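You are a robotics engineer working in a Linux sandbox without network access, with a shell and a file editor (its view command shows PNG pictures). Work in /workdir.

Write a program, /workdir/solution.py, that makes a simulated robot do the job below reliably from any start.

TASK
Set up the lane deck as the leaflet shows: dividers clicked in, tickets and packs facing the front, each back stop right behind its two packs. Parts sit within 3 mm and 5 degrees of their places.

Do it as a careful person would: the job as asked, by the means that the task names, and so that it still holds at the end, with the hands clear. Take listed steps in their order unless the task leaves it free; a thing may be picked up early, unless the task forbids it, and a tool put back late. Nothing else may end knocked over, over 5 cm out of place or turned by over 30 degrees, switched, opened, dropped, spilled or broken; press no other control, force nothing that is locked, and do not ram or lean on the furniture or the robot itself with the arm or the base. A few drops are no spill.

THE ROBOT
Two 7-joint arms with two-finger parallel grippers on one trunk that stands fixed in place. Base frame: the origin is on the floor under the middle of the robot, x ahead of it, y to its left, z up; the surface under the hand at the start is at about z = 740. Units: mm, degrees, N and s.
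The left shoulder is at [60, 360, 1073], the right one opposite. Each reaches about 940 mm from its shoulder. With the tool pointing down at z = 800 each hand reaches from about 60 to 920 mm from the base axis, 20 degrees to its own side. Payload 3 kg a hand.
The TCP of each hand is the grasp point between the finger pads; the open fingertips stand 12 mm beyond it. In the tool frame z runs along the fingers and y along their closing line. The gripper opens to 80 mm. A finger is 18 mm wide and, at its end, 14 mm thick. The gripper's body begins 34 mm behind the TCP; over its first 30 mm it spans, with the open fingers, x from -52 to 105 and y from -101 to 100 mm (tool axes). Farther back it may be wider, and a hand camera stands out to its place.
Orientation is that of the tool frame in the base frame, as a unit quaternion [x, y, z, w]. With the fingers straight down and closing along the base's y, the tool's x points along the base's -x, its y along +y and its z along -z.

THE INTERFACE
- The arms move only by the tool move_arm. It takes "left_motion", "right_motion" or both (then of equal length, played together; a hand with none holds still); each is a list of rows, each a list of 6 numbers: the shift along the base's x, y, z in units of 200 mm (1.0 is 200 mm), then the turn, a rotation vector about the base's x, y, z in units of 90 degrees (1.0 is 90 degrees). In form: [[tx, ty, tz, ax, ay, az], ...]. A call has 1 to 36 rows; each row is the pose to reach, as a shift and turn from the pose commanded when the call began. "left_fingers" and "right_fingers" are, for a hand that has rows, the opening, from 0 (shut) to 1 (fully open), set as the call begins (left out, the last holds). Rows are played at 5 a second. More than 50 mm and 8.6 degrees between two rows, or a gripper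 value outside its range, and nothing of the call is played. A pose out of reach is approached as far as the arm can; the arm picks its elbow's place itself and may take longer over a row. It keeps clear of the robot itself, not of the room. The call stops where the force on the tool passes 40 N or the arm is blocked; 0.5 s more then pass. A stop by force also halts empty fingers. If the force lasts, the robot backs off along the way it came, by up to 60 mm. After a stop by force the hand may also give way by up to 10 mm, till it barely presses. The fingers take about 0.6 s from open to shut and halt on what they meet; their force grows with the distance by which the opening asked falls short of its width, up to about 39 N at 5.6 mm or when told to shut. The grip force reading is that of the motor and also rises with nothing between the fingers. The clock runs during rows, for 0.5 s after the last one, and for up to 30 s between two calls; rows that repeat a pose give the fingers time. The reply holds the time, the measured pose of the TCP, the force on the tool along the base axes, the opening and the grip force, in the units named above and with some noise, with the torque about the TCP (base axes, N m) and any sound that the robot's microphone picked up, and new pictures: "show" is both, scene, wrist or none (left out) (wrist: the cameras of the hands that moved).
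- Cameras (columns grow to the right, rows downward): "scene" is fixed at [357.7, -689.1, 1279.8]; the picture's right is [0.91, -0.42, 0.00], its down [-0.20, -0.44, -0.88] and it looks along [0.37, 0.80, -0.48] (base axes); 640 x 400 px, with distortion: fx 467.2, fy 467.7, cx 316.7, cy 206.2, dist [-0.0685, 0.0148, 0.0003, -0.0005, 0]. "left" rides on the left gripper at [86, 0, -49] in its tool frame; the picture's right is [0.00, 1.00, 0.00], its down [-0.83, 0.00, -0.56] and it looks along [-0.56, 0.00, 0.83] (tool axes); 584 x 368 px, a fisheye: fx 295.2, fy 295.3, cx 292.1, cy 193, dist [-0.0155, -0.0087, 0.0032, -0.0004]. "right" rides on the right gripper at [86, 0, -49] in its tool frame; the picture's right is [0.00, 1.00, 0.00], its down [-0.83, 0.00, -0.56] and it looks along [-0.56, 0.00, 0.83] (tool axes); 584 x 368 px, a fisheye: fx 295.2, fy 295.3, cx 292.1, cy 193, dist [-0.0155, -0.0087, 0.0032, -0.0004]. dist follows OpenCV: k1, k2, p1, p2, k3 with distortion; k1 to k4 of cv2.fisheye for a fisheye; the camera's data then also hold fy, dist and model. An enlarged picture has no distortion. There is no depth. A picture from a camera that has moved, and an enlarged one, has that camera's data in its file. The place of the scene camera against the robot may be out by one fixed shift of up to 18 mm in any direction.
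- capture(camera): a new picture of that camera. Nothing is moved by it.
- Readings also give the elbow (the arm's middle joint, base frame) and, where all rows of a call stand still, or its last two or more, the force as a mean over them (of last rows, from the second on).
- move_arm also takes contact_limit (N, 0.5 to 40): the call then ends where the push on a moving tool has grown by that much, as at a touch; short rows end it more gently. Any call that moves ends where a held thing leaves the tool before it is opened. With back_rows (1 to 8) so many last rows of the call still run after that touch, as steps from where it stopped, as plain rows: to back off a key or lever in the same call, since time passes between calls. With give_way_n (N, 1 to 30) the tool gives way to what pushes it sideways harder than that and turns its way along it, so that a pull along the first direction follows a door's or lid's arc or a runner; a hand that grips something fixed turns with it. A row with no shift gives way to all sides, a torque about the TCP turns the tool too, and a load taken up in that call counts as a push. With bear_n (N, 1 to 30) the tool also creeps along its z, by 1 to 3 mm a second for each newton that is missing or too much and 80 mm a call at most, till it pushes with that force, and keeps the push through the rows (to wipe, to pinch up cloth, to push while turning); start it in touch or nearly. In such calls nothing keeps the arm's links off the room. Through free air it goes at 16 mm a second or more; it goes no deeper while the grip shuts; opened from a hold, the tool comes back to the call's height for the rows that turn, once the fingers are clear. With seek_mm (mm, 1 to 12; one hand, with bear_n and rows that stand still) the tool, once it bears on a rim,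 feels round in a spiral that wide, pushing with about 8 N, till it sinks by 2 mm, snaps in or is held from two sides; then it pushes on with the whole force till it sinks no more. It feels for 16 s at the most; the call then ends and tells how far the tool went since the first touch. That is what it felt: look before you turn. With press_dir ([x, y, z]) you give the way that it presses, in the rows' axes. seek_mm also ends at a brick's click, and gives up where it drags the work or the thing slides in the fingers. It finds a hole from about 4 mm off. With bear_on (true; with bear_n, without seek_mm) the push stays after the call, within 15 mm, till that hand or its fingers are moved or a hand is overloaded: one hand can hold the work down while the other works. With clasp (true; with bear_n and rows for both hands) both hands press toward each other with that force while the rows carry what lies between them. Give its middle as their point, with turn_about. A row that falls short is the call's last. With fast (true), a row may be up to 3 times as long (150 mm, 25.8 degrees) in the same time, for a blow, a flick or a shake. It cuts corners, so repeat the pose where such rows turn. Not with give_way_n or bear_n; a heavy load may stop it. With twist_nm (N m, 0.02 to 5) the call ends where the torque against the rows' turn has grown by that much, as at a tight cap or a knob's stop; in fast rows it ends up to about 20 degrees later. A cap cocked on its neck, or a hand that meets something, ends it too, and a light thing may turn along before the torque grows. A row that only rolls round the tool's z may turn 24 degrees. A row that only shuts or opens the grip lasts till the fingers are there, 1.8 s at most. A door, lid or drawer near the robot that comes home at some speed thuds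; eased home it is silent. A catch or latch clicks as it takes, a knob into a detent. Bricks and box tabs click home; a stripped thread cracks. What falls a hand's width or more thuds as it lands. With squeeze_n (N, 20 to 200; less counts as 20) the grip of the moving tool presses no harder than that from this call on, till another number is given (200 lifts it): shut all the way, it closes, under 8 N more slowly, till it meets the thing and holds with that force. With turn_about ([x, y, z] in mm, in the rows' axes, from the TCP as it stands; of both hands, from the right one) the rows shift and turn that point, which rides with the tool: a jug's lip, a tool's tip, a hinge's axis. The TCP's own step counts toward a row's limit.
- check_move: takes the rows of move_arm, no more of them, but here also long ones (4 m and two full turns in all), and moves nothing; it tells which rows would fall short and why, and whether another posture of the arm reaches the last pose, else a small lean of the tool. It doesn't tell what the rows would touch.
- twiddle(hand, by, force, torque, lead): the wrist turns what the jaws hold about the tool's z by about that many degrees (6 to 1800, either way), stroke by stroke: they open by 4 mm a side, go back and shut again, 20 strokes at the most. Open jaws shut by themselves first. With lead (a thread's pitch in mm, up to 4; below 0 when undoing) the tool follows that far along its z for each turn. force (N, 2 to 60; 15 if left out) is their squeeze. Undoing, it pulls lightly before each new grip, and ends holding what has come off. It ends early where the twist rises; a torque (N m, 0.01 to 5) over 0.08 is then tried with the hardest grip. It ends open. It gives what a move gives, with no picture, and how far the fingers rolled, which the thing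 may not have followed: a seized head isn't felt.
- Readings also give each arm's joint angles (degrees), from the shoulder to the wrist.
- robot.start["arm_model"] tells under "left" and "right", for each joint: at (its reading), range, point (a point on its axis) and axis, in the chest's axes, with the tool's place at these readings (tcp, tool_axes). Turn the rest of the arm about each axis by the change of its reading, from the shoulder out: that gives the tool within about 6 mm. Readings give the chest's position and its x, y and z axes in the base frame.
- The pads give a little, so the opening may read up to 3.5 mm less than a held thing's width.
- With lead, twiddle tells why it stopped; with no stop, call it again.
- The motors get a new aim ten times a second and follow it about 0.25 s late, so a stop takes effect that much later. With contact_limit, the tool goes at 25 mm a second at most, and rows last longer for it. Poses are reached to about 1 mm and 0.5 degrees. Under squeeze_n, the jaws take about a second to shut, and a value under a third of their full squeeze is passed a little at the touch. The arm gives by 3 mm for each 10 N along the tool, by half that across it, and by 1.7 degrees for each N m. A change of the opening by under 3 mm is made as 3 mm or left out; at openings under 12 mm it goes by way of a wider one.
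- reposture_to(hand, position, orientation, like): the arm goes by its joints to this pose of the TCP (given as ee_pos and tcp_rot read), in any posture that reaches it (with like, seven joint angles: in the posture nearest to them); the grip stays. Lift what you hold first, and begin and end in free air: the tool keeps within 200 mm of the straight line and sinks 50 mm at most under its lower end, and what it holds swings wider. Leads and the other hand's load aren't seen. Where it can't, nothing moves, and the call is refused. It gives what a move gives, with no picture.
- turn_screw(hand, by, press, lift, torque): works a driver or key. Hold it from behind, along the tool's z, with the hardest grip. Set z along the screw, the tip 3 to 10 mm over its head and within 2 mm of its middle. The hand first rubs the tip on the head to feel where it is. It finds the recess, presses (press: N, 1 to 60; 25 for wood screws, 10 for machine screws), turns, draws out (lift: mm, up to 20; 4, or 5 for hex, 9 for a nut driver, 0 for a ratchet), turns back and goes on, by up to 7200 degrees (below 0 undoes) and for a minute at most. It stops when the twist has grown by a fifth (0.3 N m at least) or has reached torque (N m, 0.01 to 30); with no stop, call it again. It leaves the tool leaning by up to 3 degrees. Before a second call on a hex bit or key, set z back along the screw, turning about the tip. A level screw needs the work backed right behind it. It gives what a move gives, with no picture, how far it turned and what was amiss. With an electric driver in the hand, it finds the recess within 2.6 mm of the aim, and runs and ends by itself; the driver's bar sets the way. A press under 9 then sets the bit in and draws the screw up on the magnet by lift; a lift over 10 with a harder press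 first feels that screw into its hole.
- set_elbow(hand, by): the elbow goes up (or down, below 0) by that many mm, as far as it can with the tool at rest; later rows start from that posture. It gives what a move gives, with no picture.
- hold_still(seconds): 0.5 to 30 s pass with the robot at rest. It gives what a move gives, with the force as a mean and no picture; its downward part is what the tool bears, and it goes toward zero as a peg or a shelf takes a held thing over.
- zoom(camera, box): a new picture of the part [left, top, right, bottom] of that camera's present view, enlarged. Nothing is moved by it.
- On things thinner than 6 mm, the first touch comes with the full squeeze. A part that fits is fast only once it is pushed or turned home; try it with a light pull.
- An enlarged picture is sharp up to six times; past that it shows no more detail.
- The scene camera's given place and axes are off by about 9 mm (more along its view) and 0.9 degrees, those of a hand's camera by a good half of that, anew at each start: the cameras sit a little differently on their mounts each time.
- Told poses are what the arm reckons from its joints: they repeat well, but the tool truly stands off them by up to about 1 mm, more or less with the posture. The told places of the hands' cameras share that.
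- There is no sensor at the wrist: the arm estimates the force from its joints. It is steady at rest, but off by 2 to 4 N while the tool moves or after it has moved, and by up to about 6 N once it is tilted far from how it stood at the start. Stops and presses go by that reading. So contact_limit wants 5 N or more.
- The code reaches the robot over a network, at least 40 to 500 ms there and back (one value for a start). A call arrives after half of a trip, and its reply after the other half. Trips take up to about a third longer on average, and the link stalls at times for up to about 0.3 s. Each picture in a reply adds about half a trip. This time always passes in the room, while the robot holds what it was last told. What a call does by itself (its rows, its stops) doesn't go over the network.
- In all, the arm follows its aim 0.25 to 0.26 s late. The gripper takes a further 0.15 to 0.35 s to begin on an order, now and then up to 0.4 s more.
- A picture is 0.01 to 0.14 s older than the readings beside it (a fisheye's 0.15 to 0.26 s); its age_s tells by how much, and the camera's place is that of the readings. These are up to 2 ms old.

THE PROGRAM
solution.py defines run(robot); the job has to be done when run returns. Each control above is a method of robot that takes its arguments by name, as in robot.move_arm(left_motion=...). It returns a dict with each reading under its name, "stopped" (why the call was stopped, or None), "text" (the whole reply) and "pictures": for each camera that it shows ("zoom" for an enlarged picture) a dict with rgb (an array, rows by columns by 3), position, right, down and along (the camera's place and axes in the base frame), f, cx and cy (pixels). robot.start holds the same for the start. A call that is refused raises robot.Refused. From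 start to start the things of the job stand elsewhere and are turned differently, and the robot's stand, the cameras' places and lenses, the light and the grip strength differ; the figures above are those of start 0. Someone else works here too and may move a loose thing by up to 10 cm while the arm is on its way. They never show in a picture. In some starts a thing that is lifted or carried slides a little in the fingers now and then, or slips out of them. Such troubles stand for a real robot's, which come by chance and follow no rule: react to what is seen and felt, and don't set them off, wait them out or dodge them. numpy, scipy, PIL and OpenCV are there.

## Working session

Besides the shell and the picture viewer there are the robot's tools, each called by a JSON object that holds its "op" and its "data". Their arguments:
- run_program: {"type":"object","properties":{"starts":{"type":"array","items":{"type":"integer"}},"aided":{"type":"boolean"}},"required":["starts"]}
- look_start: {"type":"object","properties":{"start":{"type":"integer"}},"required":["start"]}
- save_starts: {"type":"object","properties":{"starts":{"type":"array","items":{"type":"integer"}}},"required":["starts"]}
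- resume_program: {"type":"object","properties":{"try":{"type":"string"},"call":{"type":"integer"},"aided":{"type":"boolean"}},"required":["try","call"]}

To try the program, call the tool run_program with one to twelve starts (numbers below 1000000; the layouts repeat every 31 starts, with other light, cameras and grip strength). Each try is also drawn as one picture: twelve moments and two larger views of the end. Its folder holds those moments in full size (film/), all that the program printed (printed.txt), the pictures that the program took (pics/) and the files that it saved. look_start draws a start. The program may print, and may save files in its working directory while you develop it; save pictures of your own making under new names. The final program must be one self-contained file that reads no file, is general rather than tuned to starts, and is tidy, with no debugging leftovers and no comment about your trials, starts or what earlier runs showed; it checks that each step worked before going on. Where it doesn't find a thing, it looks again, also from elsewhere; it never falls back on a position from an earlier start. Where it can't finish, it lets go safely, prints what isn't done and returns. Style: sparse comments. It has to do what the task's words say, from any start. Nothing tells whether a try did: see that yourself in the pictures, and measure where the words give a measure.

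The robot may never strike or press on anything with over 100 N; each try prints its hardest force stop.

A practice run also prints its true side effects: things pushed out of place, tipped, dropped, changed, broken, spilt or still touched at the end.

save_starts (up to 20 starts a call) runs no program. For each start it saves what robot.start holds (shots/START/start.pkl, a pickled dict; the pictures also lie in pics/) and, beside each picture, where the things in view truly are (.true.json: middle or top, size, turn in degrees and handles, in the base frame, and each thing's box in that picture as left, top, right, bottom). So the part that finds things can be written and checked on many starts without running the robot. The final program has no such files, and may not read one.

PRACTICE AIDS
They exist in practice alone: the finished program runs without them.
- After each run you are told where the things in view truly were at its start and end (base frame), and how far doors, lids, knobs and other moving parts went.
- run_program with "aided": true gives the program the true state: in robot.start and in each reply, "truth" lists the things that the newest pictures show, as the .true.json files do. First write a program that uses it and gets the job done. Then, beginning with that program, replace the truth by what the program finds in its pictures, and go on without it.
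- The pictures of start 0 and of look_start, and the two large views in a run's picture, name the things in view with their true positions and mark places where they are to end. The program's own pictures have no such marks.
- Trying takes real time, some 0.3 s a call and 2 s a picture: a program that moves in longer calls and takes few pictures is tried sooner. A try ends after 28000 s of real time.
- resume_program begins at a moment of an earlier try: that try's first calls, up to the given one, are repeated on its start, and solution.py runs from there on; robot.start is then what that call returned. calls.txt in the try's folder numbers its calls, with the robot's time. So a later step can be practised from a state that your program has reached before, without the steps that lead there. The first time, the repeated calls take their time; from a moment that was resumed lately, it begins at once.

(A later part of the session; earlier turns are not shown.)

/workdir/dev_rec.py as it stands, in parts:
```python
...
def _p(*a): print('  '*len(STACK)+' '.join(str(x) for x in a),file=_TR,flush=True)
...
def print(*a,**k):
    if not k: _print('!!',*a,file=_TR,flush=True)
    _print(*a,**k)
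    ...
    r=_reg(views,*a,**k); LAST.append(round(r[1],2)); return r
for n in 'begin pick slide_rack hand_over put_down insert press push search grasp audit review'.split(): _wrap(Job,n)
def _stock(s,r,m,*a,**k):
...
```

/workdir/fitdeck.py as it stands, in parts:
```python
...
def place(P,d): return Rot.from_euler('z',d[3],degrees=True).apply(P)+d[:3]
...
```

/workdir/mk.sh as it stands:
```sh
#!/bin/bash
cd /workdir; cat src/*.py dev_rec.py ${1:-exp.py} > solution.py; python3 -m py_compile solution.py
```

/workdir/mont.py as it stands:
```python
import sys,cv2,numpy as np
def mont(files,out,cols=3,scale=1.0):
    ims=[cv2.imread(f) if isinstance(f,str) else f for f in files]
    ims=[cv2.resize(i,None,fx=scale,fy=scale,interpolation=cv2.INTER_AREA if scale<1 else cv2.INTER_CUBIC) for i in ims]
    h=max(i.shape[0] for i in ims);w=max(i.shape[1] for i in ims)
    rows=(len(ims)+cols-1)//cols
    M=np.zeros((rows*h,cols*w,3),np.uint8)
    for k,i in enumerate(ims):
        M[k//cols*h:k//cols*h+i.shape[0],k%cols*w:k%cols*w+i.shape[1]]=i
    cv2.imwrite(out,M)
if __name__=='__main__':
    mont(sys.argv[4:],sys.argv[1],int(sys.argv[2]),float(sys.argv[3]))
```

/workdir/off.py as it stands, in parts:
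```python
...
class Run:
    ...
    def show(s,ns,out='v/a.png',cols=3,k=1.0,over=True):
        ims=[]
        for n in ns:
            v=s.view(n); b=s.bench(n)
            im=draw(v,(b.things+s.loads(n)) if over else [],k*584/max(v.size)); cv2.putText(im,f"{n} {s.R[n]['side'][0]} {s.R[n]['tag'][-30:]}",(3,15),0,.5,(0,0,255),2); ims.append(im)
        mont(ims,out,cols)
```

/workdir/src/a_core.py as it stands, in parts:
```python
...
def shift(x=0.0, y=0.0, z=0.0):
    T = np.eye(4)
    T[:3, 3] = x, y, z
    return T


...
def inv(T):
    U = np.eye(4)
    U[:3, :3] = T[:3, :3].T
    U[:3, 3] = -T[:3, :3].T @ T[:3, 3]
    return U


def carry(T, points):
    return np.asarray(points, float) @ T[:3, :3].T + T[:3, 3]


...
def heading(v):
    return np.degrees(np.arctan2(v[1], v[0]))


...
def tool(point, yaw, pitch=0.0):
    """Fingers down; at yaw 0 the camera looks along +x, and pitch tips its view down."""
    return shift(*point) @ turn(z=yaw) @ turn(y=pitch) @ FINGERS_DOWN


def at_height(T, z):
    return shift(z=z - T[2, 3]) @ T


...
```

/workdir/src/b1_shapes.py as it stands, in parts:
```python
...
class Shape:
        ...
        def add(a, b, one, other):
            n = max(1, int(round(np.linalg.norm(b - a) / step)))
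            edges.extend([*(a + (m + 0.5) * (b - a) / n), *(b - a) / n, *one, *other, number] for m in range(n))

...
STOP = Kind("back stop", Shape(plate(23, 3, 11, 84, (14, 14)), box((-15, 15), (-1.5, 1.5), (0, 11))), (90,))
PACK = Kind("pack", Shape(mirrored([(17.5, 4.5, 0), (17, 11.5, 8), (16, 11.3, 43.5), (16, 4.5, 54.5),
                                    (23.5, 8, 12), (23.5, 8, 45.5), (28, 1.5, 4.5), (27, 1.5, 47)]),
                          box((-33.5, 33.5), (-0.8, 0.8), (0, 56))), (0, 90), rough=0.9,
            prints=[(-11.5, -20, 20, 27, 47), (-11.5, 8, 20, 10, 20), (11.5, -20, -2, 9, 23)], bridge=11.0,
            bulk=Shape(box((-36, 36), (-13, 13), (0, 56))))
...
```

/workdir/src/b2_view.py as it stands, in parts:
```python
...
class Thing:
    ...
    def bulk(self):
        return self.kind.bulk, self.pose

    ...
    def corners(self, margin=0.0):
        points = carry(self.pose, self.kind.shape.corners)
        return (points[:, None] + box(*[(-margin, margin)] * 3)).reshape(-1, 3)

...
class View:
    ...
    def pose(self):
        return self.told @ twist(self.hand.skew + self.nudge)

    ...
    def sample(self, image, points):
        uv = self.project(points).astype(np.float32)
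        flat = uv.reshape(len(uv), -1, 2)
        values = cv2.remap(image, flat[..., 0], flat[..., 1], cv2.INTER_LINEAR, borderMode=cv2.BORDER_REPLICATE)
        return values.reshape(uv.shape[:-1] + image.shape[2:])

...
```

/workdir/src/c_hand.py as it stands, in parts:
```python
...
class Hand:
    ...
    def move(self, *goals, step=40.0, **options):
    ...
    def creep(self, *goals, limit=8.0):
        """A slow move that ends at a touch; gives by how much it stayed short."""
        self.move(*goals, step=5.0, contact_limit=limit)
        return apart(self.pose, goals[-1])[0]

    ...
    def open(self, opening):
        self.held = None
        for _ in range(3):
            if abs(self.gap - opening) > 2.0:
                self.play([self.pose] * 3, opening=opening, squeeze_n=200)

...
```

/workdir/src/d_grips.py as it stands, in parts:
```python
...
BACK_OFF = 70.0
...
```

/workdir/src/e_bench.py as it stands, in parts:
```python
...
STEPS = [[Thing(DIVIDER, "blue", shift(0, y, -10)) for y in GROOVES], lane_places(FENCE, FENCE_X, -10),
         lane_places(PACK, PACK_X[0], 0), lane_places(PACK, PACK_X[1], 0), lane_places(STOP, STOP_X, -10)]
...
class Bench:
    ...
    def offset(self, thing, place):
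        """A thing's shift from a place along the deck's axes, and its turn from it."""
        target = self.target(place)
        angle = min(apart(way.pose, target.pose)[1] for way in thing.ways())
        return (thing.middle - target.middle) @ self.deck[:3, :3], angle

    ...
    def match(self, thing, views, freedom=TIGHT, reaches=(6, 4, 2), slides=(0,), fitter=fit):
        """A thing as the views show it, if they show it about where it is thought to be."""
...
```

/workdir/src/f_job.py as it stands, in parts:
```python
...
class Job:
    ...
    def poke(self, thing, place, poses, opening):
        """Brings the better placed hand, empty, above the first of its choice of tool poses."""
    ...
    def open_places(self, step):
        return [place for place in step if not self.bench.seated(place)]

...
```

```bash
cd /workdir && sed -i "s/'begin pick slide_rack hand_over put_down insert press push search grasp audit review'/'begin pick slide_rack hand_over put_down insert press push search grasp audit review square drag give_up'/" dev_rec.py && cat > exp_sq.py <<'EOF'
import random as _rnd2, zlib as _zl2
_SQ=dict(n=0)
def _shove(self,place,mm):
    bench=self.bench
    thing=next(t for t in bench.things if t.place is place)
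    end=place.pose[:3,3]+[PACK.bulk.corners[:,1].max()+9.0,0.0,26.0]
    _p('SHOVE',place,mm)
    hand,T=self.poke(thing,place,[bench.deck@tool(end+9.0*X,0.0)],22)
    hand.creep(shift(z=35)@T,T)
    hand.creep(bench.deck@tool(end,0.0),bench.deck@tool(end-mm*X,0.0),limit=9.0)
    back=shift(*9.0*bench.deck[:3,0])@hand.pose
    hand.move(back,at_height(back,T[2,3]+BACK_OFF),step=12.0)
_audit0=Job.audit
def _saudit(self):
    rng=_SQ.setdefault('rng',_rnd2.Random(_zl2.crc32(self.robot.start['pictures']['right']['rgb'].tobytes())))
    full=not self.open_places(STEPS[3]) and not _SQ['n']
    if full:
        _SQ['n']=1; _SQ['lanes']=rng.sample(STEPS[3],2)
        _shove(self,_SQ['lanes'][0],rng.uniform(5,8))
    _audit0(self)
Job.audit=_saudit
_adv0=Job.advance
def _sadv(self,places):
    if _SQ['n']==1 and places[0].kind is STOP:
        _SQ['n']=2
        _shove(self,_SQ['lanes'][1],_SQ['rng'].uniform(5,8))
    return _adv0(self,places)
Job.advance=_sadv
EOF
./mk.sh exp_sq.py && rm -rf /tmp/src_034 && cp -r src /tmp/src_034 && echo ok
```

```text
ok
```

{"op": "run_program", "data": {"starts": [221,222,224,225], "aided": true}}

```text
start 221: the program ran to its end; ended at 1317 s after 642 calls; force stops 0; side effects: none; picture: runs/034_start221/film.png
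truly, at the start (base frame, mm): aloe price fence middle [832.0, 336.0, 766.0], turned -107.0 degrees; back stop middle [763.0, 242.0, 788.0], turned -107.0 degrees; aloe mini wipes pack middle [454.0, -187.0, 768.0], turned -100.0 degrees; aloe mini wipes pack middle [749.0, -365.0, 768.0], turned -107.0 degrees; peach price fence middle [871.0, 325.0, 766.0], turned -107.0 degrees; back stop middle [801.0, 231.0, 788.0], turned -107.0 degrees; peach mini wipes pack middle [658.0, -195.0, 768.0], turned -99.0 degrees; peach mini wipes pack middle [572.0, -337.0, 768.0], turned -37.0 degrees; violet price fence middle [794.0, 347.0, 766.0], turned -107.0 degrees; back stop middle [839.0, 219.0, 788.0], turned -107.0 degrees; violet mini wipes pack middle [729.0, -187.0, 768.0], turned 66.0 degrees; violet mini wipes pack middle [583.0, -235.0, 768.0], turned -129.0 degrees; lane divider middle [557.0, 199.0, 766.0], turned -112.0 degrees; lane divider middle [585.0, 270.0, 766.0], turned -88.0 degrees; lane divider middle [526.0, 311.0, 766.0], turned -92.0 degrees; lane divider middle [647.0, 400.0, 766.0], turned -119.0 degrees
truly, at the end (base frame, mm): aloe price fence middle [555.0, 90.0, 778.0], turned -90.0 degrees; back stop middle [623.0, 90.0, 800.0], turned -89.0 degrees; aloe mini wipes pack middle [604.0, 90.0, 796.0], turned -91.0 degrees; aloe mini wipes pack middle [578.0, 90.0, 796.0], turned -90.0 degrees; peach price fence middle [555.0, 11.0, 778.0], turned -90.0 degrees; back stop middle [624.0, 10.0, 800.0], turned -90.0 degrees; peach mini wipes pack middle [603.0, 10.0, 796.0], turned -90.0 degrees; peach mini wipes pack middle [577.0, 11.0, 796.0], turned -90.0 degrees; violet price fence middle [556.0, -70.0, 778.0], turned -90.0 degrees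; back stop middle [624.0, -69.0, 800.0], turned -90.0 degrees; violet mini wipes pack middle [603.0, -70.0, 796.0], turned -90.0 degrees; violet mini wipes pack middle [577.0, -70.0, 796.0], turned -90.0 degrees; lane divider middle [624.0, -30.0, 784.0], turned -90.0 degrees; lane divider middle [624.0, 130.0, 784.0], turned -90.0 degrees; lane divider middle [624.0, 50.0, 784.0], turned -90.0 degrees; lane divider middle [624.0, -110.0, 784.0], turned -90.0 degrees
The lane deck is set up.
real 1388 sim 1316.9 looks 180

start 222: the program ran to its end; ended at 1560 s after 736 calls; force stops 0; side effects: none; picture: runs/034_start222/film.png
truly, at the start (base frame, mm): aloe price fence middle [779.0, 253.0, 766.0], turned -82.0 degrees; back stop middle [754.0, 139.0, 788.0], turned -82.0 degrees; aloe mini wipes pack middle [545.0, -333.0, 768.0], turned -57.0 degrees; aloe mini wipes pack middle [655.0, -320.0, 768.0], turned -96.0 degrees; peach price fence middle [818.0, 258.0, 766.0], turned -82.0 degrees; back stop middle [793.0, 144.0, 788.0], turned -82.0 degrees; peach mini wipes pack middle [740.0, -220.0, 768.0], turned -117.0 degrees; peach mini wipes pack middle [521.0, -441.0, 768.0], turned -59.0 degrees; violet price fence middle [739.0, 248.0, 766.0], turned -82.0 degrees; back stop middle [833.0, 149.0, 788.0], turned -82.0 degrees; violet mini wipes pack middle [719.0, -330.0, 768.0], turned -70.0 degrees; violet mini wipes pack middle [692.0, -429.0, 768.0], turned -66.0 degrees; lane divider middle [551.0, 91.0, 766.0], turned -72.0 degrees; lane divider middle [604.0, 158.0, 766.0], turned -96.0 degrees; lane divider middle [588.0, 207.0, 766.0], turned -89.0 degrees; lane divider middle [558.0, 278.0, 766.0], turned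 -68.0 degrees
truly, at the end (base frame, mm): aloe price fence middle [555.0, -9.0, 778.0], turned -90.0 degrees; back stop middle [623.0, -10.0, 800.0], turned -90.0 degrees; aloe mini wipes pack middle [578.0, -9.0, 796.0], turned -90.0 degrees; aloe mini wipes pack middle [606.0, -10.0, 796.0], turned -90.0 degrees; peach price fence middle [555.0, -90.0, 778.0], turned -90.0 degrees; back stop middle [623.0, -90.0, 800.0], turned -90.0 degrees; peach mini wipes pack middle [604.0, -90.0, 796.0], turned -90.0 degrees; peach mini wipes pack middle [578.0, -89.0, 796.0], turned -90.0 degrees; violet price fence middle [554.0, -169.0, 778.0], turned -90.0 degrees; back stop middle [625.0, -169.0, 800.0], turned -90.0 degrees; violet mini wipes pack middle [605.0, -170.0, 796.0], turned -90.0 degrees; violet mini wipes pack middle [579.0, -170.0, 796.0], turned -90.0 degrees; lane divider middle [623.0, -210.0, 784.0], turned -90.0 degrees; lane divider middle [623.0, -130.0, 784.0], turned -90.0 degrees; lane divider middle [624.0, -50.0, 784.0], turned -90.0 degrees; lane divider middle [624.0, 30.0, 784.0], turned -90.0 degrees
the divider slipped out of the left hand
the orange pack slipped out of the right hand
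the back stop is not where it was
The lane deck is set up.
real 1574 sim 1560.1 looks 200

start 224: the program ran to its end; ended at 1528 s after 689 calls; force stops 0; side effects: none; picture: runs/034_start224/film.png
truly, at the start (base frame, mm): aloe price fence middle [816.0, 458.0, 766.0], turned -91.0 degrees; back stop middle [773.0, 348.0, 788.0], turned -91.0 degrees; aloe mini wipes pack middle [640.0, -83.0, 768.0], turned -74.0 degrees; aloe mini wipes pack middle [788.0, -103.0, 768.0], turned -87.0 degrees; peach price fence middle [856.0, 457.0, 766.0], turned -91.0 degrees; back stop middle [813.0, 348.0, 788.0], turned -91.0 degrees; peach mini wipes pack middle [758.0, -14.0, 768.0], turned -99.0 degrees; peach mini wipes pack middle [484.0, -174.0, 768.0], turned -124.0 degrees; violet price fence middle [776.0, 458.0, 766.0], turned -91.0 degrees; back stop middle [853.0, 347.0, 788.0], turned -91.0 degrees; violet mini wipes pack middle [698.0, -95.0, 768.0], turned -85.0 degrees; violet mini wipes pack middle [665.0, -239.0, 768.0], turned -105.0 degrees; lane divider middle [609.0, 307.0, 766.0], turned -103.0 degrees; lane divider middle [573.0, 362.0, 766.0], turned -92.0 degrees; lane divider middle [632.0, 411.0, 766.0], turned -91.0 degrees; lane divider middle [677.0, 471.0, 766.0], turned -120.0 degrees
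truly, at the end (base frame, mm): aloe price fence middle [555.0, 190.0, 778.0], turned -90.0 degrees; back stop middle [623.0, 190.0, 800.0], turned -90.0 degrees; aloe mini wipes pack middle [602.0, 191.0, 796.0], turned -90.0 degrees; aloe mini wipes pack middle [576.0, 189.0, 796.0], turned -90.0 degrees; peach price fence middle [555.0, 110.0, 778.0], turned -90.0 degrees; back stop middle [623.0, 110.0, 800.0], turned 90.0 degrees; peach mini wipes pack middle [606.0, 110.0, 796.0], turned -90.0 degrees; peach mini wipes pack middle [580.0, 109.0, 796.0], turned -90.0 degrees; violet price fence middle [555.0, 30.0, 778.0], turned -90.0 degrees; back stop middle [624.0, 30.0, 800.0], turned -90.0 degrees; violet mini wipes pack middle [607.0, 30.0, 796.0], turned -89.0 degrees; violet mini wipes pack middle [578.0, 29.0, 796.0], turned -91.0 degrees; lane divider middle [624.0, 70.0, 784.0], turned -90.0 degrees; lane divider middle [624.0, 230.0, 784.0], turned -90.0 degrees; lane divider middle [624.0, 150.0, 784.0], turned -90.0 degrees; lane divider middle [624.0, -10.0, 784.0], turned -90.0 degrees
the back stop is not where it was
The lane deck is set up.
real 1476 sim 1527.4 looks 192

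start 225: the program ran to its end; ended at 1346 s after 633 calls; force stops 0; side effects: none; picture: runs/034_start225/film.png
truly, at the start (base frame, mm): aloe price fence middle [857.0, 297.0, 766.0], turned -93.0 degrees; back stop middle [810.0, 189.0, 788.0], turned -93.0 degrees; aloe mini wipes pack middle [503.0, -157.0, 768.0], turned -64.0 degrees; aloe mini wipes pack middle [723.0, -372.0, 768.0], turned -100.0 degrees; peach price fence middle [897.0, 294.0, 766.0], turned -93.0 degrees; back stop middle [850.0, 187.0, 788.0], turned -93.0 degrees; peach mini wipes pack middle [659.0, -188.0, 768.0], turned -114.0 degrees; peach mini wipes pack middle [462.0, -293.0, 768.0], turned -74.0 degrees; violet price fence middle [817.0, 299.0, 766.0], turned -93.0 degrees; back stop middle [890.0, 184.0, 788.0], turned -93.0 degrees; violet mini wipes pack middle [739.0, -163.0, 768.0], turned -96.0 degrees; violet mini wipes pack middle [576.0, -216.0, 768.0], turned -118.0 degrees; lane divider middle [546.0, 204.0, 766.0], turned -66.0 degrees; lane divider middle [683.0, 221.0, 766.0], turned -73.0 degrees; lane divider middle [669.0, 308.0, 766.0], turned -91.0 degrees; lane divider middle [491.0, 341.0, 766.0], turned -90.0 degrees
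truly, at the end (base frame, mm): aloe price fence middle [556.0, 90.0, 778.0], turned -90.0 degrees; back stop middle [623.0, 90.0, 800.0], turned -90.0 degrees; aloe mini wipes pack middle [604.0, 90.0, 796.0], turned -90.0 degrees; aloe mini wipes pack middle [578.0, 90.0, 796.0], turned -90.0 degrees; peach price fence middle [555.0, 10.0, 778.0], turned -90.0 degrees; back stop middle [623.0, 10.0, 800.0], turned -90.0 degrees; peach mini wipes pack middle [577.0, 10.0, 796.0], turned -90.0 degrees; peach mini wipes pack middle [603.0, 9.0, 796.0], turned -90.0 degrees; violet price fence middle [556.0, -70.0, 778.0], turned -90.0 degrees; back stop middle [624.0, -70.0, 800.0], turned -90.0 degrees; violet mini wipes pack middle [605.0, -71.0, 796.0], turned -90.0 degrees; violet mini wipes pack middle [578.0, -71.0, 796.0], turned -90.0 degrees; lane divider middle [624.0, 50.0, 784.0], turned -90.0 degrees; lane divider middle [624.0, -30.0, 784.0], turned -90.0 degrees; lane divider middle [624.0, -110.0, 784.0], turned -90.0 degrees; lane divider middle [624.0, 130.0, 784.0], turned -90.0 degrees
The lane deck is set up.
real 1315 sim 1346.3 looks 182
```

```bash
cd /workdir && for s in 221 224; do echo == $s; awk '/SHOVE/{f=1} f' runs/034_start$s/trace.txt | grep -v "deck \|inspect\|elbow" | cut -c1-170 | grep "SHOVE\|square\|CHECK\|!!\|^audit\|^pick\|^put_down\|^push\|^review\|^search\|~\|match pack\|give_up" | head -70; done
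```

```text
== 221
SHOVE violet pack 5.646271657757071
audit t=873
review <violet pack [605.9 -70.6 795.8] h-90 u1.00> <violet pack [-18. -80.  28.] h-90 u1.00> t=888
    CHECK violet pack -4.1 1.0 0.0 0.2 NOT SEATED
square <violet pack [599.5 -70.4 795.8] h-90 u1.00> <violet pack [-18. -80.  28.] h-90 u1.00> t=894
    CHECK violet pack -0.9 1.2 0.0 0.3 seated
    CHECK violet pack -3.1 0.7 0.0 0.1 NOT SEATED
square <violet pack [601.7 -69.9 795.8] h-90 u1.00> <violet pack [-18. -80.  28.] h-90 u1.00> t=915
    CHECK violet pack -0.4 0.8 0.0 0.2 seated
    CHECK violet pack -2.4 0.7 0.0 0.4 seated
SHOVE orange pack 7.6618877638742795
pick <back stop [836.  217.3 788. ] h-107 u1.00> <back stop [  0. -80.  32.] h-90 u1.00> t=980
  CHECK back stop 0.0 0.0 0.0 0.0 seated
pick <back stop [797.5 228.6 788. ] h-107 u1.00> <back stop [ 0.  0. 32.] h-90 u1.00> t=1040
~ left   short 3.0 F [-1.3, 1.1, -1.2] gap 6.9
  CHECK back stop 0.0 0.0 0.0 0.0 seated
pick <back stop [756.6 241.8 788.4] h-107 u1.00> <back stop [ 0. 80. 32.] h-90 u1.00> t=1100
  CHECK back stop 0.0 0.0 0.0 0.0 seated
audit t=1152
review <orange pack [605.2   8.5 795.8] h-90 u1.00> <orange pack [-18.   0.  28.] h-90 u1.00> t=1168
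    CHECK orange pack -4.0 -1.8 0.0 0.7 NOT SEATED
square <orange pack [600.    7.8 795.8] h-90 u1.00> <orange pack [-18.   0.  28.] h-90 u1.00> t=1181
    ~ right stopped in row 13 (right hand): the force on the tool changed by as mu  short 4.1 F [-0.5, -0.4, 0.1] gap 3.3
square <orange pack [600.    7.8 795.8] h-90 u1.00> <orange pack [-18.   0.  28.] h-90 u1.00> t=1226
    CHECK orange pack 0.7 0.8 0.0 0.9 seated
    CHECK orange pack -2.0 -1.2 0.0 1.5 seated
pick <back stop [480.   0. 782.] h-90 u1.00> <back stop [ 0.  0. 32.] h-90 u1.00> t=1249
  CHECK back stop 0.0 0.0 0.0 0.0 seated
!! real 1388 sim 1316.9 looks 180
== 224
SHOVE green pack 5.328352942712797
audit t=972
SHOVE orange pack 6.637552107964733
pick <back stop [827.6 336.9 788. ] h-96 u1.00> <back stop [  0. -80.  32.] h-90 u1.00> t=1007
  ~ left stopped in row 7 (left hand): the force on the tool changed by as much  short 10.0 F [1.3, -0.7, 1.5] gap 3.1
  ~ left   short 10.0 F [4.5, -3.3, 8.6] gap 3.1
~ left   short 6.0 F [2.1, -0.5, 1.0] gap 6.6
  CHECK back stop 0.0 0.0 0.0 0.0 seated
pick <back stop [818.6 344.7 788. ] h85 u1.00> <back stop [ 0.  0. 32.] h-90 u1.00> t=1113
  CHECK back stop 0.0 0.0 0.0 0.0 seated
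pick <back stop [785.9 348.1 788.2] h87 u1.00> <back stop [ 0. 80. 32.] h-90 u1.00> t=1180
  CHECK back stop 0.0 0.0 0.0 0.0 seated
audit t=1235
review <orange pack [608.  109.9 794.8] h-92 u1.00> <orange pack [-18.   0.  28.] h-90 u1.00> t=1253
    CHECK orange pack -4.1 -2.0 0.0 0.7 NOT SEATED
square <orange pack [603.  107.4 794.8] h-91 u1.00> <orange pack [-18.   0.  28.] h-90 u1.00> t=1266
    ~ right stopped in row 13 (right hand): the force on the tool changed by as mu  short 3.1 F [-0.3, -0.5, 1.2] gap 3.1
square <orange pack [603.  107.4 794.8] h-91 u1.00> <orange pack [-18.   0.  28.] h-90 u1.00> t=1313
    CHECK orange pack 1.6 -0.5 0.0 0.6 NOT SEATED
    CHECK orange pack 0.2 0.1 0.0 0.2 seated
square <orange pack [580.7 108.8 794.8] h-91 u1.00> <orange pack [-46.   0.  28.] h-90 u1.00> t=1336
    CHECK orange pack 1.9 -1.0 0.0 2.1 seated
    CHECK orange pack 0.5 -1.4 0.0 1.2 seated
review <green pack [611.6 191.  794.8] h-89 u1.00> <green pack [-18.  80.  28.] h-90 u1.00> t=1364
    CHECK green pack 0.7 0.2 0.0 0.7 seated
pick <back stop [480. 120. 782.] h-90 u1.00> <back stop [ 0.  0. 32.] h-90 u1.00> t=1376
!! the back stop is not where it was
search [480. 120. 782.] t=1385
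pick <back stop [513.3 120.8 757.3] h-90 u0.39> <back stop [ 0.  0. 32.] h-90 u1.00> t=1411
  CHECK back stop 0.0 0.0 0.0 0.0 seated
!! real 1476 sim 1527.4 looks 192
```

```bash
cd /workdir && ls runs/034_start224; awk '/SHOVE/{f=1} f' runs/034_start224/trace.txt | grep -A9 "^audit\|^review <green" | grep -v "match back\|elbow" | cut -c1-190 | head -60; cat t45.py; cat off.py
```

```text
calls.txt
film
film.png
pics
printed.txt
rec.pkl
solution.py
trace.txt
audit t=972
    deck [1.8 0.6 0.1] 0.96 [0.6, 0.2]
    match violet pack views[127, 128] 0.81 [ 0.5 -1.9  0.7  0.9]
    match orange pack views[127, 128] 0.7 [ 0.4 -0.6  0.2  0.5]
    match green pack views[127, 128] 0.72 [-2.7 -1.1  0.6  1. ]
    match orange pack views[127, 128] 0.71 [ 0.2 -0.3 -0.2  0.9]
    match violet pack views[127, 128] 0.82 [ 1.1 -0.1  0.   0.4]
    match green pack views[127, 128] 0.86 [-3.1  0.6 -0.3  3. ]
SHOVE orange pack 6.637552107964733
--
audit t=1235
    deck [1.1 0.1 0. ] 1.0 [0.6, 0.3]
    match violet pack views[158, 159] 0.81 [ 0.2 -1.7  0.9  0.6]
    match orange pack views[158, 159] 0.72 [-2.2 -0.7  0.3  1.8]
    match green pack views[158, 159] 0.75 [-2.9 -1.1  0.7  0.7]
    match orange pack views[158, 159] 0.72 [-4.2 -0.7 -0.1  2.2]
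    match violet pack views[158, 159] 0.88 [0.9 0.7 0.2 2.5]
    match green pack views[158, 159] 0.84 [-3.5  0.5 -0.1  2.4]
--
review <green pack [611.6 191.  794.8] h-89 u1.00> <green pack [-18.  80.  28.] h-90 u1.00> t=1364
      deck [-0.5 -0.5 -0.3] 0.87 [0.3, 0.4]
      confirm green pack views[172, 173] True [ 0.7 -3.2 -1.3  2.2  0.4  0.1] 0.37 ERR [ 5.3 -1.4 -2.5] y0.4 tilt0
    CHECK green pack 0.7 0.2 0.0 0.7 seated
pick <back stop [480. 120. 782.] h-90 u1.00> <back stop [ 0.  0. 32.] h-90 u1.00> t=1376
      confirm back stop views[174] False [0. 0. 0. 0. 0. 0.] 0.33 ERR [-32.  -2.  24.] y0.0 tilt67
!! the back stop is not where it was
search [480. 120. 782.] t=1385
from off import *
def crop(R,n,pt,half=110,size=480,over=True):
    v=R.view(n); b=R.bench(min(n+6,len(R.R)-1))
    uv=v.project(np.array(pt,float)); s=v.scale(np.array(pt,float)); k=size/(2*half*s)
    im=draw(v,b.things if over else [],k); im=cv2.rotate(im,cv2.ROTATE_180)
    im=cv2.getRectSubPix(im,(size,size),tuple(map(float,uv*k))); im=cv2.rotate(im,cv2.ROTATE_180); cv2.putText(im,str(n),(3,15),0,.5,(0,0,255),2); return im
if __name__=='__main__':
    R=Run(sys.argv[1]); pt=eval(sys.argv[2]); ns=eval(sys.argv[3])
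    mont([crop(R,n,pt,over=False) for n in ns],'v/a.png',3)
import pickle,glob,json,time,sys,os
exec(''.join(open(f).read() for f in sorted(glob.glob('/workdir/src/*.py'))))
from mont import mont
np.set_printoptions(suppress=True,linewidth=170,precision=2)
class FH:
    def __init__(s,skew=None,gains=None): s.skew=np.zeros(6) if skew is None else skew; s.gains=np.ones(3,np.float32) if gains is None else gains
def draw(view,things,k=1.0,pts=None):
    im=cv2.resize(view.picture['rgb'][:,:,::-1].copy(),None,fx=k,fy=k,interpolation=cv2.INTER_CUBIC)
    for t in things:
        i=outline(view,t,[o.solid for o in things if o is not t])
        for u,v in view.project(carry(t.pose,t.solid[0].point[i])): cv2.circle(im,(int((u+.5)*k*8-4),int((v+.5)*k*8-4)),8,(0,255,255) if t.kind is not PACK else (255,255,0),-1,cv2.LINE_AA,3)
    if pts is not None:
        for u,v in view.project(pts): cv2.circle(im,(int((u+.5)*k*8-4),int((v+.5)*k*8-4)),8,(0,0,255),-1,cv2.LINE_AA,3)
    return cv2.rotate(im,cv2.ROTATE_180)
def load_survey(s,run='011'):
    f=f'/workdir/cache_{run}_{s}.pkl'
    R=pickle.load(open(f'/workdir/runs/{run}_start{s}/rec.pkl','rb'))
    H={'left':FH(),'right':FH()}
    mk=lambda r:View(r['pic'],H[r['side']],[(gripper(r['gap']),r['pose'])])
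    if os.path.exists(f): deck,H['left'].skew,H['right'].skew=pickle.load(open(f,'rb'))
    else:
        deck,m=max((spot([mk(r)],shift(640,0,768),RIMS,(180,260),np.arange(-21,22,3)) for r in R if r['tag']=='start'),key=lambda a:a[1])
        V=[mk(r) for r in R if r['tag']=='cal']; deck=calibrate(V,deck)
        print('cal',len(V),deck[:3,3],heading(deck[:,0]),H['left'].skew,H['right'].skew,np.std([v.nudge for v in V],0))
        pickle.dump((deck,H['left'].skew,H['right'].skew),open(f,'wb'))
    T={}
    for r in R:
        for t in r['truth'] or []: T[(t['name'],tuple(t['centre']))]=t
    return deck,[mk(r) for r in R if r['tag'] in('start','survey')],list(T.values())
def err(t,truth):
    c=[x for x in truth if t.kind.name.split()[-1] in x['name']]
    x=min(c,key=lambda x:np.linalg.norm(x['centre']-t.middle))
    yaw=heading(t.pose[:,0])-(90 if t.kind is DIVIDER else 0)*1
    return np.round(t.middle-x['centre'],1),round((yaw-x['yaw']+90)%180-90,1),x['tilt']
KINDS={k.name:k for k in (DIVIDER,FENCE,STOP,PACK,RACK,LEAFLET)}
def des(x):
    if not x: return None
    t=Thing(KINDS[x[0]],x[1],x[2].copy()); t.place=None if x[3] is None else PLACES[x[3]]; t.fast=x[4]; t.odds=x[5] if len(x)>5 else t.odds; return t
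class Run:
    def __init__(s,name):
        s.R=pickle.load(open(glob.glob(f'/workdir/runs/{name}*/rec.pkl')[0],'rb'))
        s.gains={side:white_balance(dict(rgb=cv2.imdecode(next((r for r in s.R if r['side']==side),s.R[0])['pic']['rgb'],1))) for side in('left','right')}
    def view(s,n):
        r=s.R[n]; pic=dict(r['pic']); pic['rgb']=cv2.imdecode(pic['rgb'],1)
        k=0 if r['side']=='left' else 1
        v=View(pic,FH(s.R[-1]['state']['skew'][k],s.gains[r['side']]),[(gripper(round(g)),p) for p,g in r['poses']]); v.tool=r['poses'][0][0]; v.n=n; return v
    def bench(s,n):
        st=s.R[n]['state']; b=Bench(); b.deck=st['deck']; b.rack=des(st['rack']); b.leaflet=des(st['leaflet']); b.things=[des(t) for t in st['things']]; return b
    def loads(s,n):
        r=s.R[n]; k=0 if r['side']=='left' else 1; out=[]
        for i,h in enumerate(r['state']['held']):
            if h: t=des(h); P=r['poses'][0 if i==k else 1][0]; t=t.moved(P@t.pose); t.tool=P; out.append(t)
        return out
    def show(s,ns,out='v/a.png',cols=3,k=1.0,over=True):
        ims=[]
        for n in ns:
            v=s.view(n); b=s.bench(n)
            im=draw(v,(b.things+s.loads(n)) if over else [],k*584/max(v.size)); cv2.putText(im,f"{n} {s.R[n]['side'][0]} {s.R[n]['tag'][-30:]}",(3,15),0,.5,(0,0,255),2); ims.append(im)
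        mont(ims,out,cols)
```

```bash
cd /workdir && python3 -c "
from off import *
R=Run('034_start224'); R.show([158,159,172,173],cols=2,k=1.0)
for n in (127,158,172):
    print(n,R.bench(n+2).deck[:3,3],[(t['name'][:10],t['centre']) for t in R.R[n]['truth'] if 'aloe' in t['name'] or 'divider' in t['name']])
"
```

```text
127 [626.45 110.3  766.78] [('aloe price', [555.0, 190.0, 778.0]), ('aloe mini ', [602.0, 191.0, 796.0]), ('aloe mini ', [576.0, 189.0, 796.0]), ('lane divid', [624.0, 70.0, 784.0]), ('lane divid', [624.0, 230.0, 784.0]), ('lane divid', [624.0, 150.0, 784.0]), ('lane divid', [624.0, -10.0, 784.0])]
158 [626.19 109.58 766.78] [('aloe price', [555.0, 190.0, 778.0]), ('aloe mini ', [602.0, 191.0, 796.0]), ('aloe mini ', [576.0, 189.0, 796.0]), ('lane divid', [624.0, 70.0, 784.0]), ('lane divid', [624.0, 230.0, 784.0]), ('lane divid', [624.0, 150.0, 784.0]), ('lane divid', [624.0, -10.0, 784.0])]
172 [625.11 109.49 766.79] [('aloe price', [555.0, 190.0, 778.0]), ('aloe mini ', [602.0, 191.0, 796.0]), ('aloe mini ', [576.0, 189.0, 796.0]), ('lane divid', [624.0, 70.0, 784.0]), ('lane divid', [624.0, 230.0, 784.0]), ('lane divid', [624.0, 150.0, 784.0]), ('lane divid', [624.0, -10.0, 784.0])]
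```

View /workdir/v/a.png

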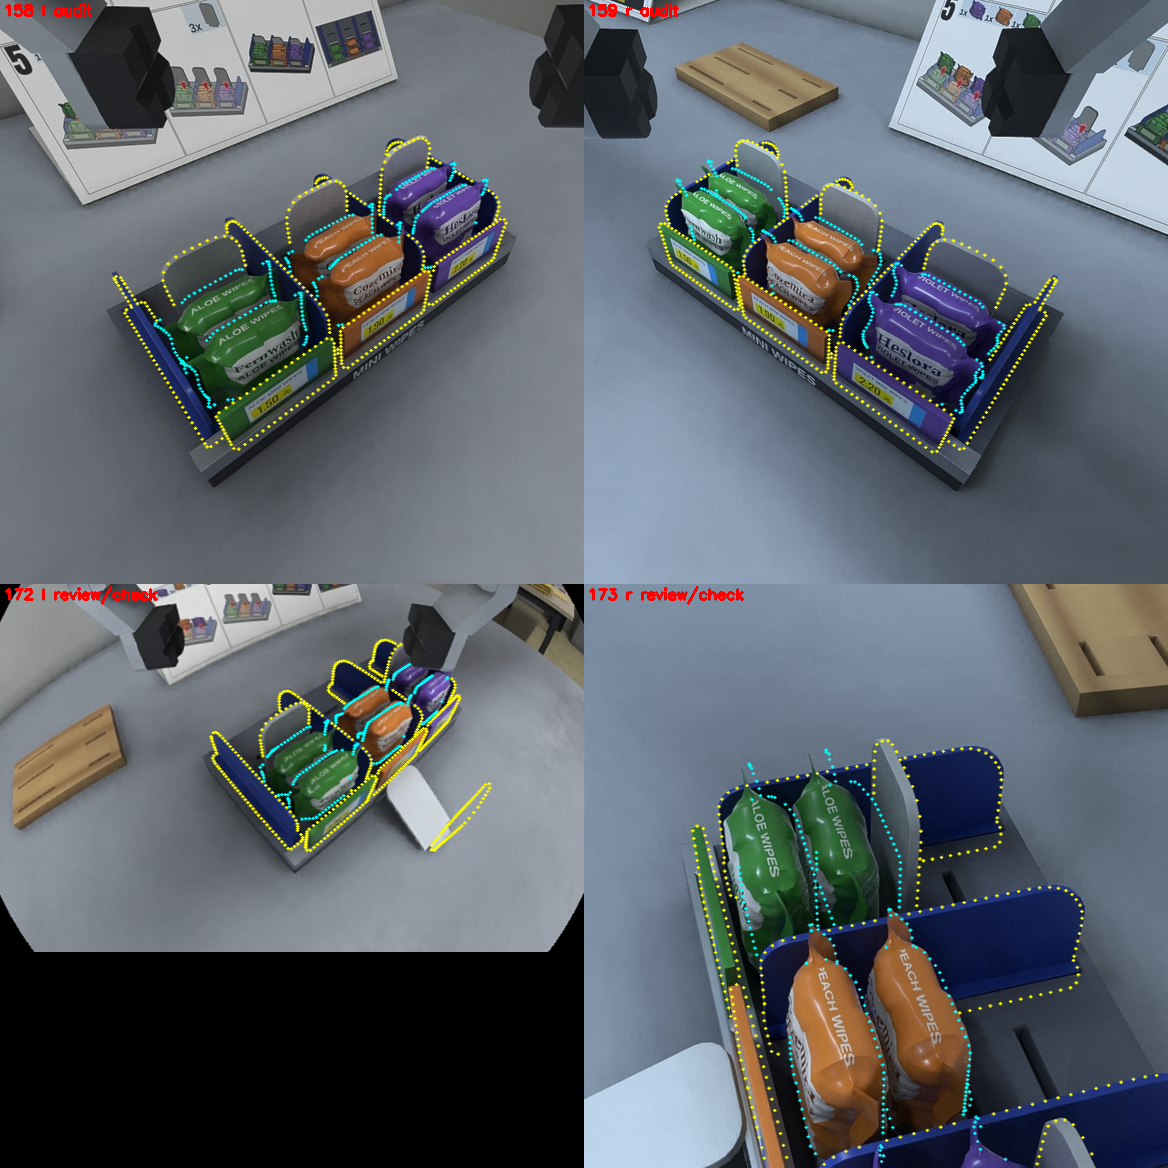

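```bash
cd /workdir && grep -n "green pack" runs/034_start224/trace.txt | cut -c1-200 | tail -22; python3 -c "
from off import *
R=Run('034_start224')
last=None
for n in range(100,174):
    b=R.bench(n); o=[np.round(carry(inv(b.deck),t.middle),1) for t in b.things if t.colour=='green' and t.kind is PACK]
    if str(o)!=last: print(n,R.R[n]['tag'],o)
    last=str(o)
"
```

```text
227:pick <green pack [641.9 -84.2 768. ] h-76 u1.00> <green pack [-18.  80.  28.] h-90 u1.00> t=874
228:      confirm green pack views[117] True [-1.  -1.2 -0.   0.  -0.   1.2] 0.89 ERR [ 0.4 -0.5 -0. ] y-0.7 tilt0
229:  grasp left <green pack [640.4 -83.5 768. ] h-75 u1.00> grip(w26 at[-2.3  0.  47.3] in[-0.3  0.  -1. ])  t=877
231:      confirm green pack views[118] True [ 0.5  2.1 -0.   0.  -0.  -0.8] 0.73 ERR [ 2.6 -0.4 -0. ] y-1.6 tilt0
232:      confirm green pack views[118, 117] True [-0.4 -1.1 -0.  -0.  -0.   0.9] 0.8 ERR [ 1.5 -0.3 -0. ] y-0.7 tilt0
233:insert left <green pack [-18.  80.  28.] h-90 u1.00> t=899
238:    confirm green pack views[121, 122] True [-1.9  0.7 -1.6 -0.2 -0.9  0.3] 0.77 ERR [ 3.1  0.1 -1.7] y0.7 tilt0
239:  CHECK green pack 24.2 1.0 0.0 0.1 NOT SEATED
240:push <green pack [632.1 190.5 794.8] h-90 u1.00> <green pack [-18.  80.  28.] h-90 u1.00> t=928
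242:      confirm green pack views[123, 124] True [-0.8  3.2  0.8  2.3  0.7  0.2] 0.71 ERR [ 2.4  0.4 -0.5] y-0.1 tilt0
243:    CHECK green pack 3.0 0.8 0.0 0.2 NOT SEATED
244:push <green pack [610.5 190.7 794.8] h-90 u1.00> <green pack [-18.  80.  28.] h-90 u1.00> t=946
247:      confirm green pack views[125, 126] True [-0.9  3.6  1.1  3.2  1.2  0.6] 0.77 ERR [ 2.5  0.1 -0.2] y0.3 tilt0
248:    CHECK green pack 3.9 0.9 0.0 0.7 seated
249:SHOVE green pack 5.328352942712797
255:    match green pack views[127, 128] 0.72 [-2.7 -1.1  0.6  1. ]
258:    match green pack views[127, 128] 0.86 [-3.1  0.6 -0.3  3. ]
317:    match green pack views[158, 159] 0.75 [-2.9 -1.1  0.7  0.7]
320:    match green pack views[158, 159] 0.84 [-3.5  0.5 -0.1  2.4]
350:review <green pack [611.6 191.  794.8] h-89 u1.00> <green pack [-18.  80.  28.] h-90 u1.00> t=1364
352:      confirm green pack views[172, 173] True [ 0.7 -3.2 -1.3  2.2  0.4  0.1] 0.37 ERR [ 5.3 -1.4 -2.5] y0.4 tilt0
353:    CHECK green pack 0.7 0.2 0.0 0.7 seated
100 audit [array([  17.6, -193.4,    1.2]), array([-44.8,  80.4,  28. ])]
101 pick/examine [array([  17.5, -193.2,    1.2]), array([-44.8,  80.4,  28. ])]
105 check [array([  17.1, -193.7,    1.2]), array([-44.8,  80.4,  28. ])]
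107 push/check [array([  16.9, -193.8,    1.2]), array([-44.8,  80.4,  28. ])]
109 pick/examine [array([  16.7, -193.8,    1.2]), array([-44.8,  80.4,  28. ])]
113 check [array([  17.8, -192.7,    1.2]), array([-44.8,  80.4,  28. ])]
115 push/check [array([  16.8, -192.7,    1.2]), array([-44.8,  80.4,  28. ])]
117 pick/examine [array([  16.8, -193.3,    1.2]), array([-44.8,  80.4,  28. ])]
118 pick/grasp [array([  15.3, -192.6,    1.2]), array([-44.8,  80.4,  28. ])]
119 insert/gauge [array([-44.8,  80.4,  28. ])]
121 check [array([-44.8,  80.4,  28. ]), array([ 5.4, 79.2, 29.2])]
123 push/check [array([-44.8,  80.4,  28. ]), array([-18.2,  80. ,  28. ])]
125 push/check [array([-44.8,  80.4,  28. ]), array([-17.7,  80. ,  28. ])]
127 audit [array([-44.8,  80.4,  28. ]), array([-14.1,  80.9,  28. ])]
```

```bash
cd /workdir && cat > t60.py <<'EOF'
# true pack offsets at each first check that seats / after pushes
from off import *
import re
out={0:[],1:[]}
for d in sorted(glob.glob('runs/03[1-9]_*')):
    try: R=Run(d[5:])
    except Exception: continue
    seen=set()
    for n,r in enumerate(R.R[:-3]):
        if not r['tag'].endswith('check') or not r['truth'] or R.R[n+1]['tag'].endswith('check') and R.R[n+1]['side']!=r['side'] and n%1==0 and R.R[n-1]['tag']!=r['tag']: continue
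        T=r['truth']+R.R[n-1]['truth']
        dv={tuple(t['centre']) for t in T if 'divider' in t['name'] and 783<t['centre'][2]<786}
        if len(dv)<2: continue
        b0=R.bench(n); b1=R.bench(n+1)
        new=[t for t in b1.things if t.kind is PACK and t.place and not any(o.place is t.place for o in b0.things)]
        for t in new:
            if t.place in seen: continue
            seen.add(t.place)
            x=min((x for x in T if 'pack' in x['name']),key=lambda x:np.linalg.norm(x['centre']-t.middle))
            D=np.array(list(dv)); yaw=heading(b1.deck[:,0]); ax=b1.deck[:3,0]
            true=(np.array(x['centre'])-D.mean(0))@ax-t.place.pose[0,3]
            out[t.place in STEPS[3]].append((true,b1.offset(t,t.place)[0][0],(b1.deck[:3,3]-D.mean(0))@ax,d[5:],r['tag']))
for k,v in out.items():
    a=np.array([x[:3] for x in v]); print(k,len(a),'true mean/sd',a[:,0].mean().round(2),a[:,0].std().round(2),'belief',a[:,1].mean().round(2),a[:,1].std().round(2),'err',(a[:,1]-a[:,0]).mean().round(2),(a[:,1]-a[:,0]).std().round(2),'deck err',a[:,2].mean().round(2),a[:,2].std().round(2))
    print(np.histogram(a[:,0],np.arange(-4.5,5))[0])
    print([(round(x[0],1),round(x[1],1),x[3],x[4]) for x in v if abs(x[0])>2.1])
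EOF
python3 t60.py
```

```text
0 77 true mean/sd 0.06 0.56 belief 0.72 0.57 err 0.65 0.7 deck err -0.32 0.63
[ 0  0  0 10 52 15  0  0  0]
[]
1 74 true mean/sd -0.5 0.75 belief 0.32 0.91 err 0.81 0.87 deck err -0.46 0.66
[ 0  1  2 34 31  6  0  0  0]
[(np.float64(-3.0), np.float64(-0.2), '033_start214', 'push/check'), (np.float64(-2.4), np.float64(0.7), '034_start221', 'push/check')]
```

```bash
cd /workdir && for r in 033_start214 034_start221; do echo == $r; grep -A7 "^push" runs/$r/trace.txt | grep -v "^--\|elbow\|^pick\|grasp\|True.*ERR.*xx" | grep "push\|deck\|CHECK\|~\|confirm.*views\[[0-9]*, " | cut -c1-170; done
```

```text
== 033_start214
push <violet pack [628.6 -69.2 795.4] h-90 u1.00> <violet pack [-18. -80.  28.] h-90 u1.00> t=1228
      deck [ 0.1 -0.4 -0.1] 0.89 [0.2, 0.2]
      confirm violet pack views[127, 128] True [ 0.2 -0.1  1.6 -0.2  0.4 -0.2] 0.62 ERR [ 0.2 -0.3  1. ] y0.0 tilt0
    CHECK violet pack -0.0 -0.2 0.0 0.2 seated
push <orange pack [629.7   9.  795.4] h-90 u1.00> <orange pack [-18.   0.  28.] h-90 u1.00> t=1313
      deck [-0.1 -0.1  0.1] 0.91 [0.4, 0.6]
      confirm orange pack views[135, 136] True [ 0.1 -0.5  1.2 -0.1  0.5 -0.7] 0.46 ERR [-0.1 -1.1  0.6] y-0.5 tilt0
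    CHECK orange pack -0.3 -0.1 0.0 0.7 seated
push <green pack [629.2  89.1 795.4] h-90 u1.00> <green pack [-18.  80.  28.] h-90 u1.00> t=1488
      deck [ 0.5  0.4 -0.1] 0.96 [0.3, 0.2]
      confirm green pack views[150, 151] True [ 0.6  0.3  1.   2.  -0.1 -0.8] 0.71 ERR [0.4 0.1 0.4] y-0.8 tilt0
    CHECK green pack -0.2 -0.6 0.0 0.8 seated
    deck [ 0.9 -0.1 -0. ] 0.98 [0.4, 0.1]
== 034_start221
push <green pack [628.2  89.3 795.8] h-90 u1.00> <green pack [-18.  80.  28.] h-90 u1.00> t=699
      deck [-0.1  0.   0. ] 0.88 [0.3, 0.2]
      confirm green pack views[103, 104] True [-0.1  0.7  0.9  2.  -0.3 -0.5] 0.64 ERR [0.2 0.2 0.6] y0.2 tilt0
    CHECK green pack 0.7 0.1 0.0 0.5 seated
push <orange pack [627.6   9.5 795.8] h-90 u1.00> <orange pack [-18.   0.  28.] h-90 u1.00> t=770
      deck [-0.1  0.1 -0.1] 0.92 [0.4, 0.2]
      confirm orange pack views[111, 112] True [ 0.6 -1.3  1.  -0.  -0.9 -0.1] 0.52 ERR [-0.5 -0.9  0.7] y-0.2 tilt0
    CHECK orange pack -0.5 -0.6 0.0 0.1 seated
push <violet pack [628.5 -70.2 795.8] h-91 u1.00> <violet pack [-18. -80.  28.] h-90 u1.00> t=844
      deck [-0.1 -0.1 -0.1] 0.94 [0.5, 0.3]
      confirm violet pack views[119, 120] True [-0.3  0.5  1.5  1.1 -0.1  0.5] 0.65 ERR [ 0.1 -0.5  1.2] y-0.5 tilt0
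    CHECK violet pack 0.4 0.3 0.0 0.5 seated
    deck [ 0.4 -0.1 -0.1] 0.96 [0.3, 0.4]
```

```bash
cd /workdir && python3 - <<'EOF'
import glob,re,numpy as np
np.set_printoptions(suppress=True,precision=2,linewidth=160)
A={'pack':[], 'stop':[]}; none=0
for f in sorted(glob.glob('runs/03[0-9]_*/trace.txt')):
    for l in open(f):
        if 'SHOVE' in l: break
        m=re.match(r'\s+match (\w+) (pack|stop) views\S+ \S+ (\S+) (.*)',l)
        if m:
            if 'None' in m[4]: none+=1; continue
            if '[' not in m[4]: continue
            v=[float(x) for x in m[4].strip('[] \n').split()]
            if len(v)==4: A[m[2]].append(v+[float(m[3])])
for k,a in A.items():
    a=np.array(a); print(k,len(a),a.mean(0),a.std(0)); 
    for i in range(3): print(np.histogram(a[:,i],np.arange(-4.25,4.5,.5))[0])
print(none)
EOF
```

```text
pack 290 [-0.11 -0.35  0.67  0.76  0.74] [1.02 0.72 0.43 0.42 0.07]
[ 0  0  3  2  9 16 35 47 72 45 37 17  5  0  0  0  0]
[ 0  0  0  0 10 21 56 69 73 45 13  3  0  0  0  0  0]
[  0   0   0   0   0   0   0   1  45 121  93  29   1   0   0   0   0]
stop 48 [-0.47 -0.05  0.27  1.79  0.79] [0.72 0.43 0.38 0.86 0.03]
[ 0  0  0  1  2  1  6 26  7  2  0  3  0  0  0  0  0]
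[ 0  0  0  0  0  0  0 22 10 14  2  0  0  0  0  0  0]
[ 0  0  0  0  0  0  0  1 24 17  5  1  0  0  0  0  0]
1
```

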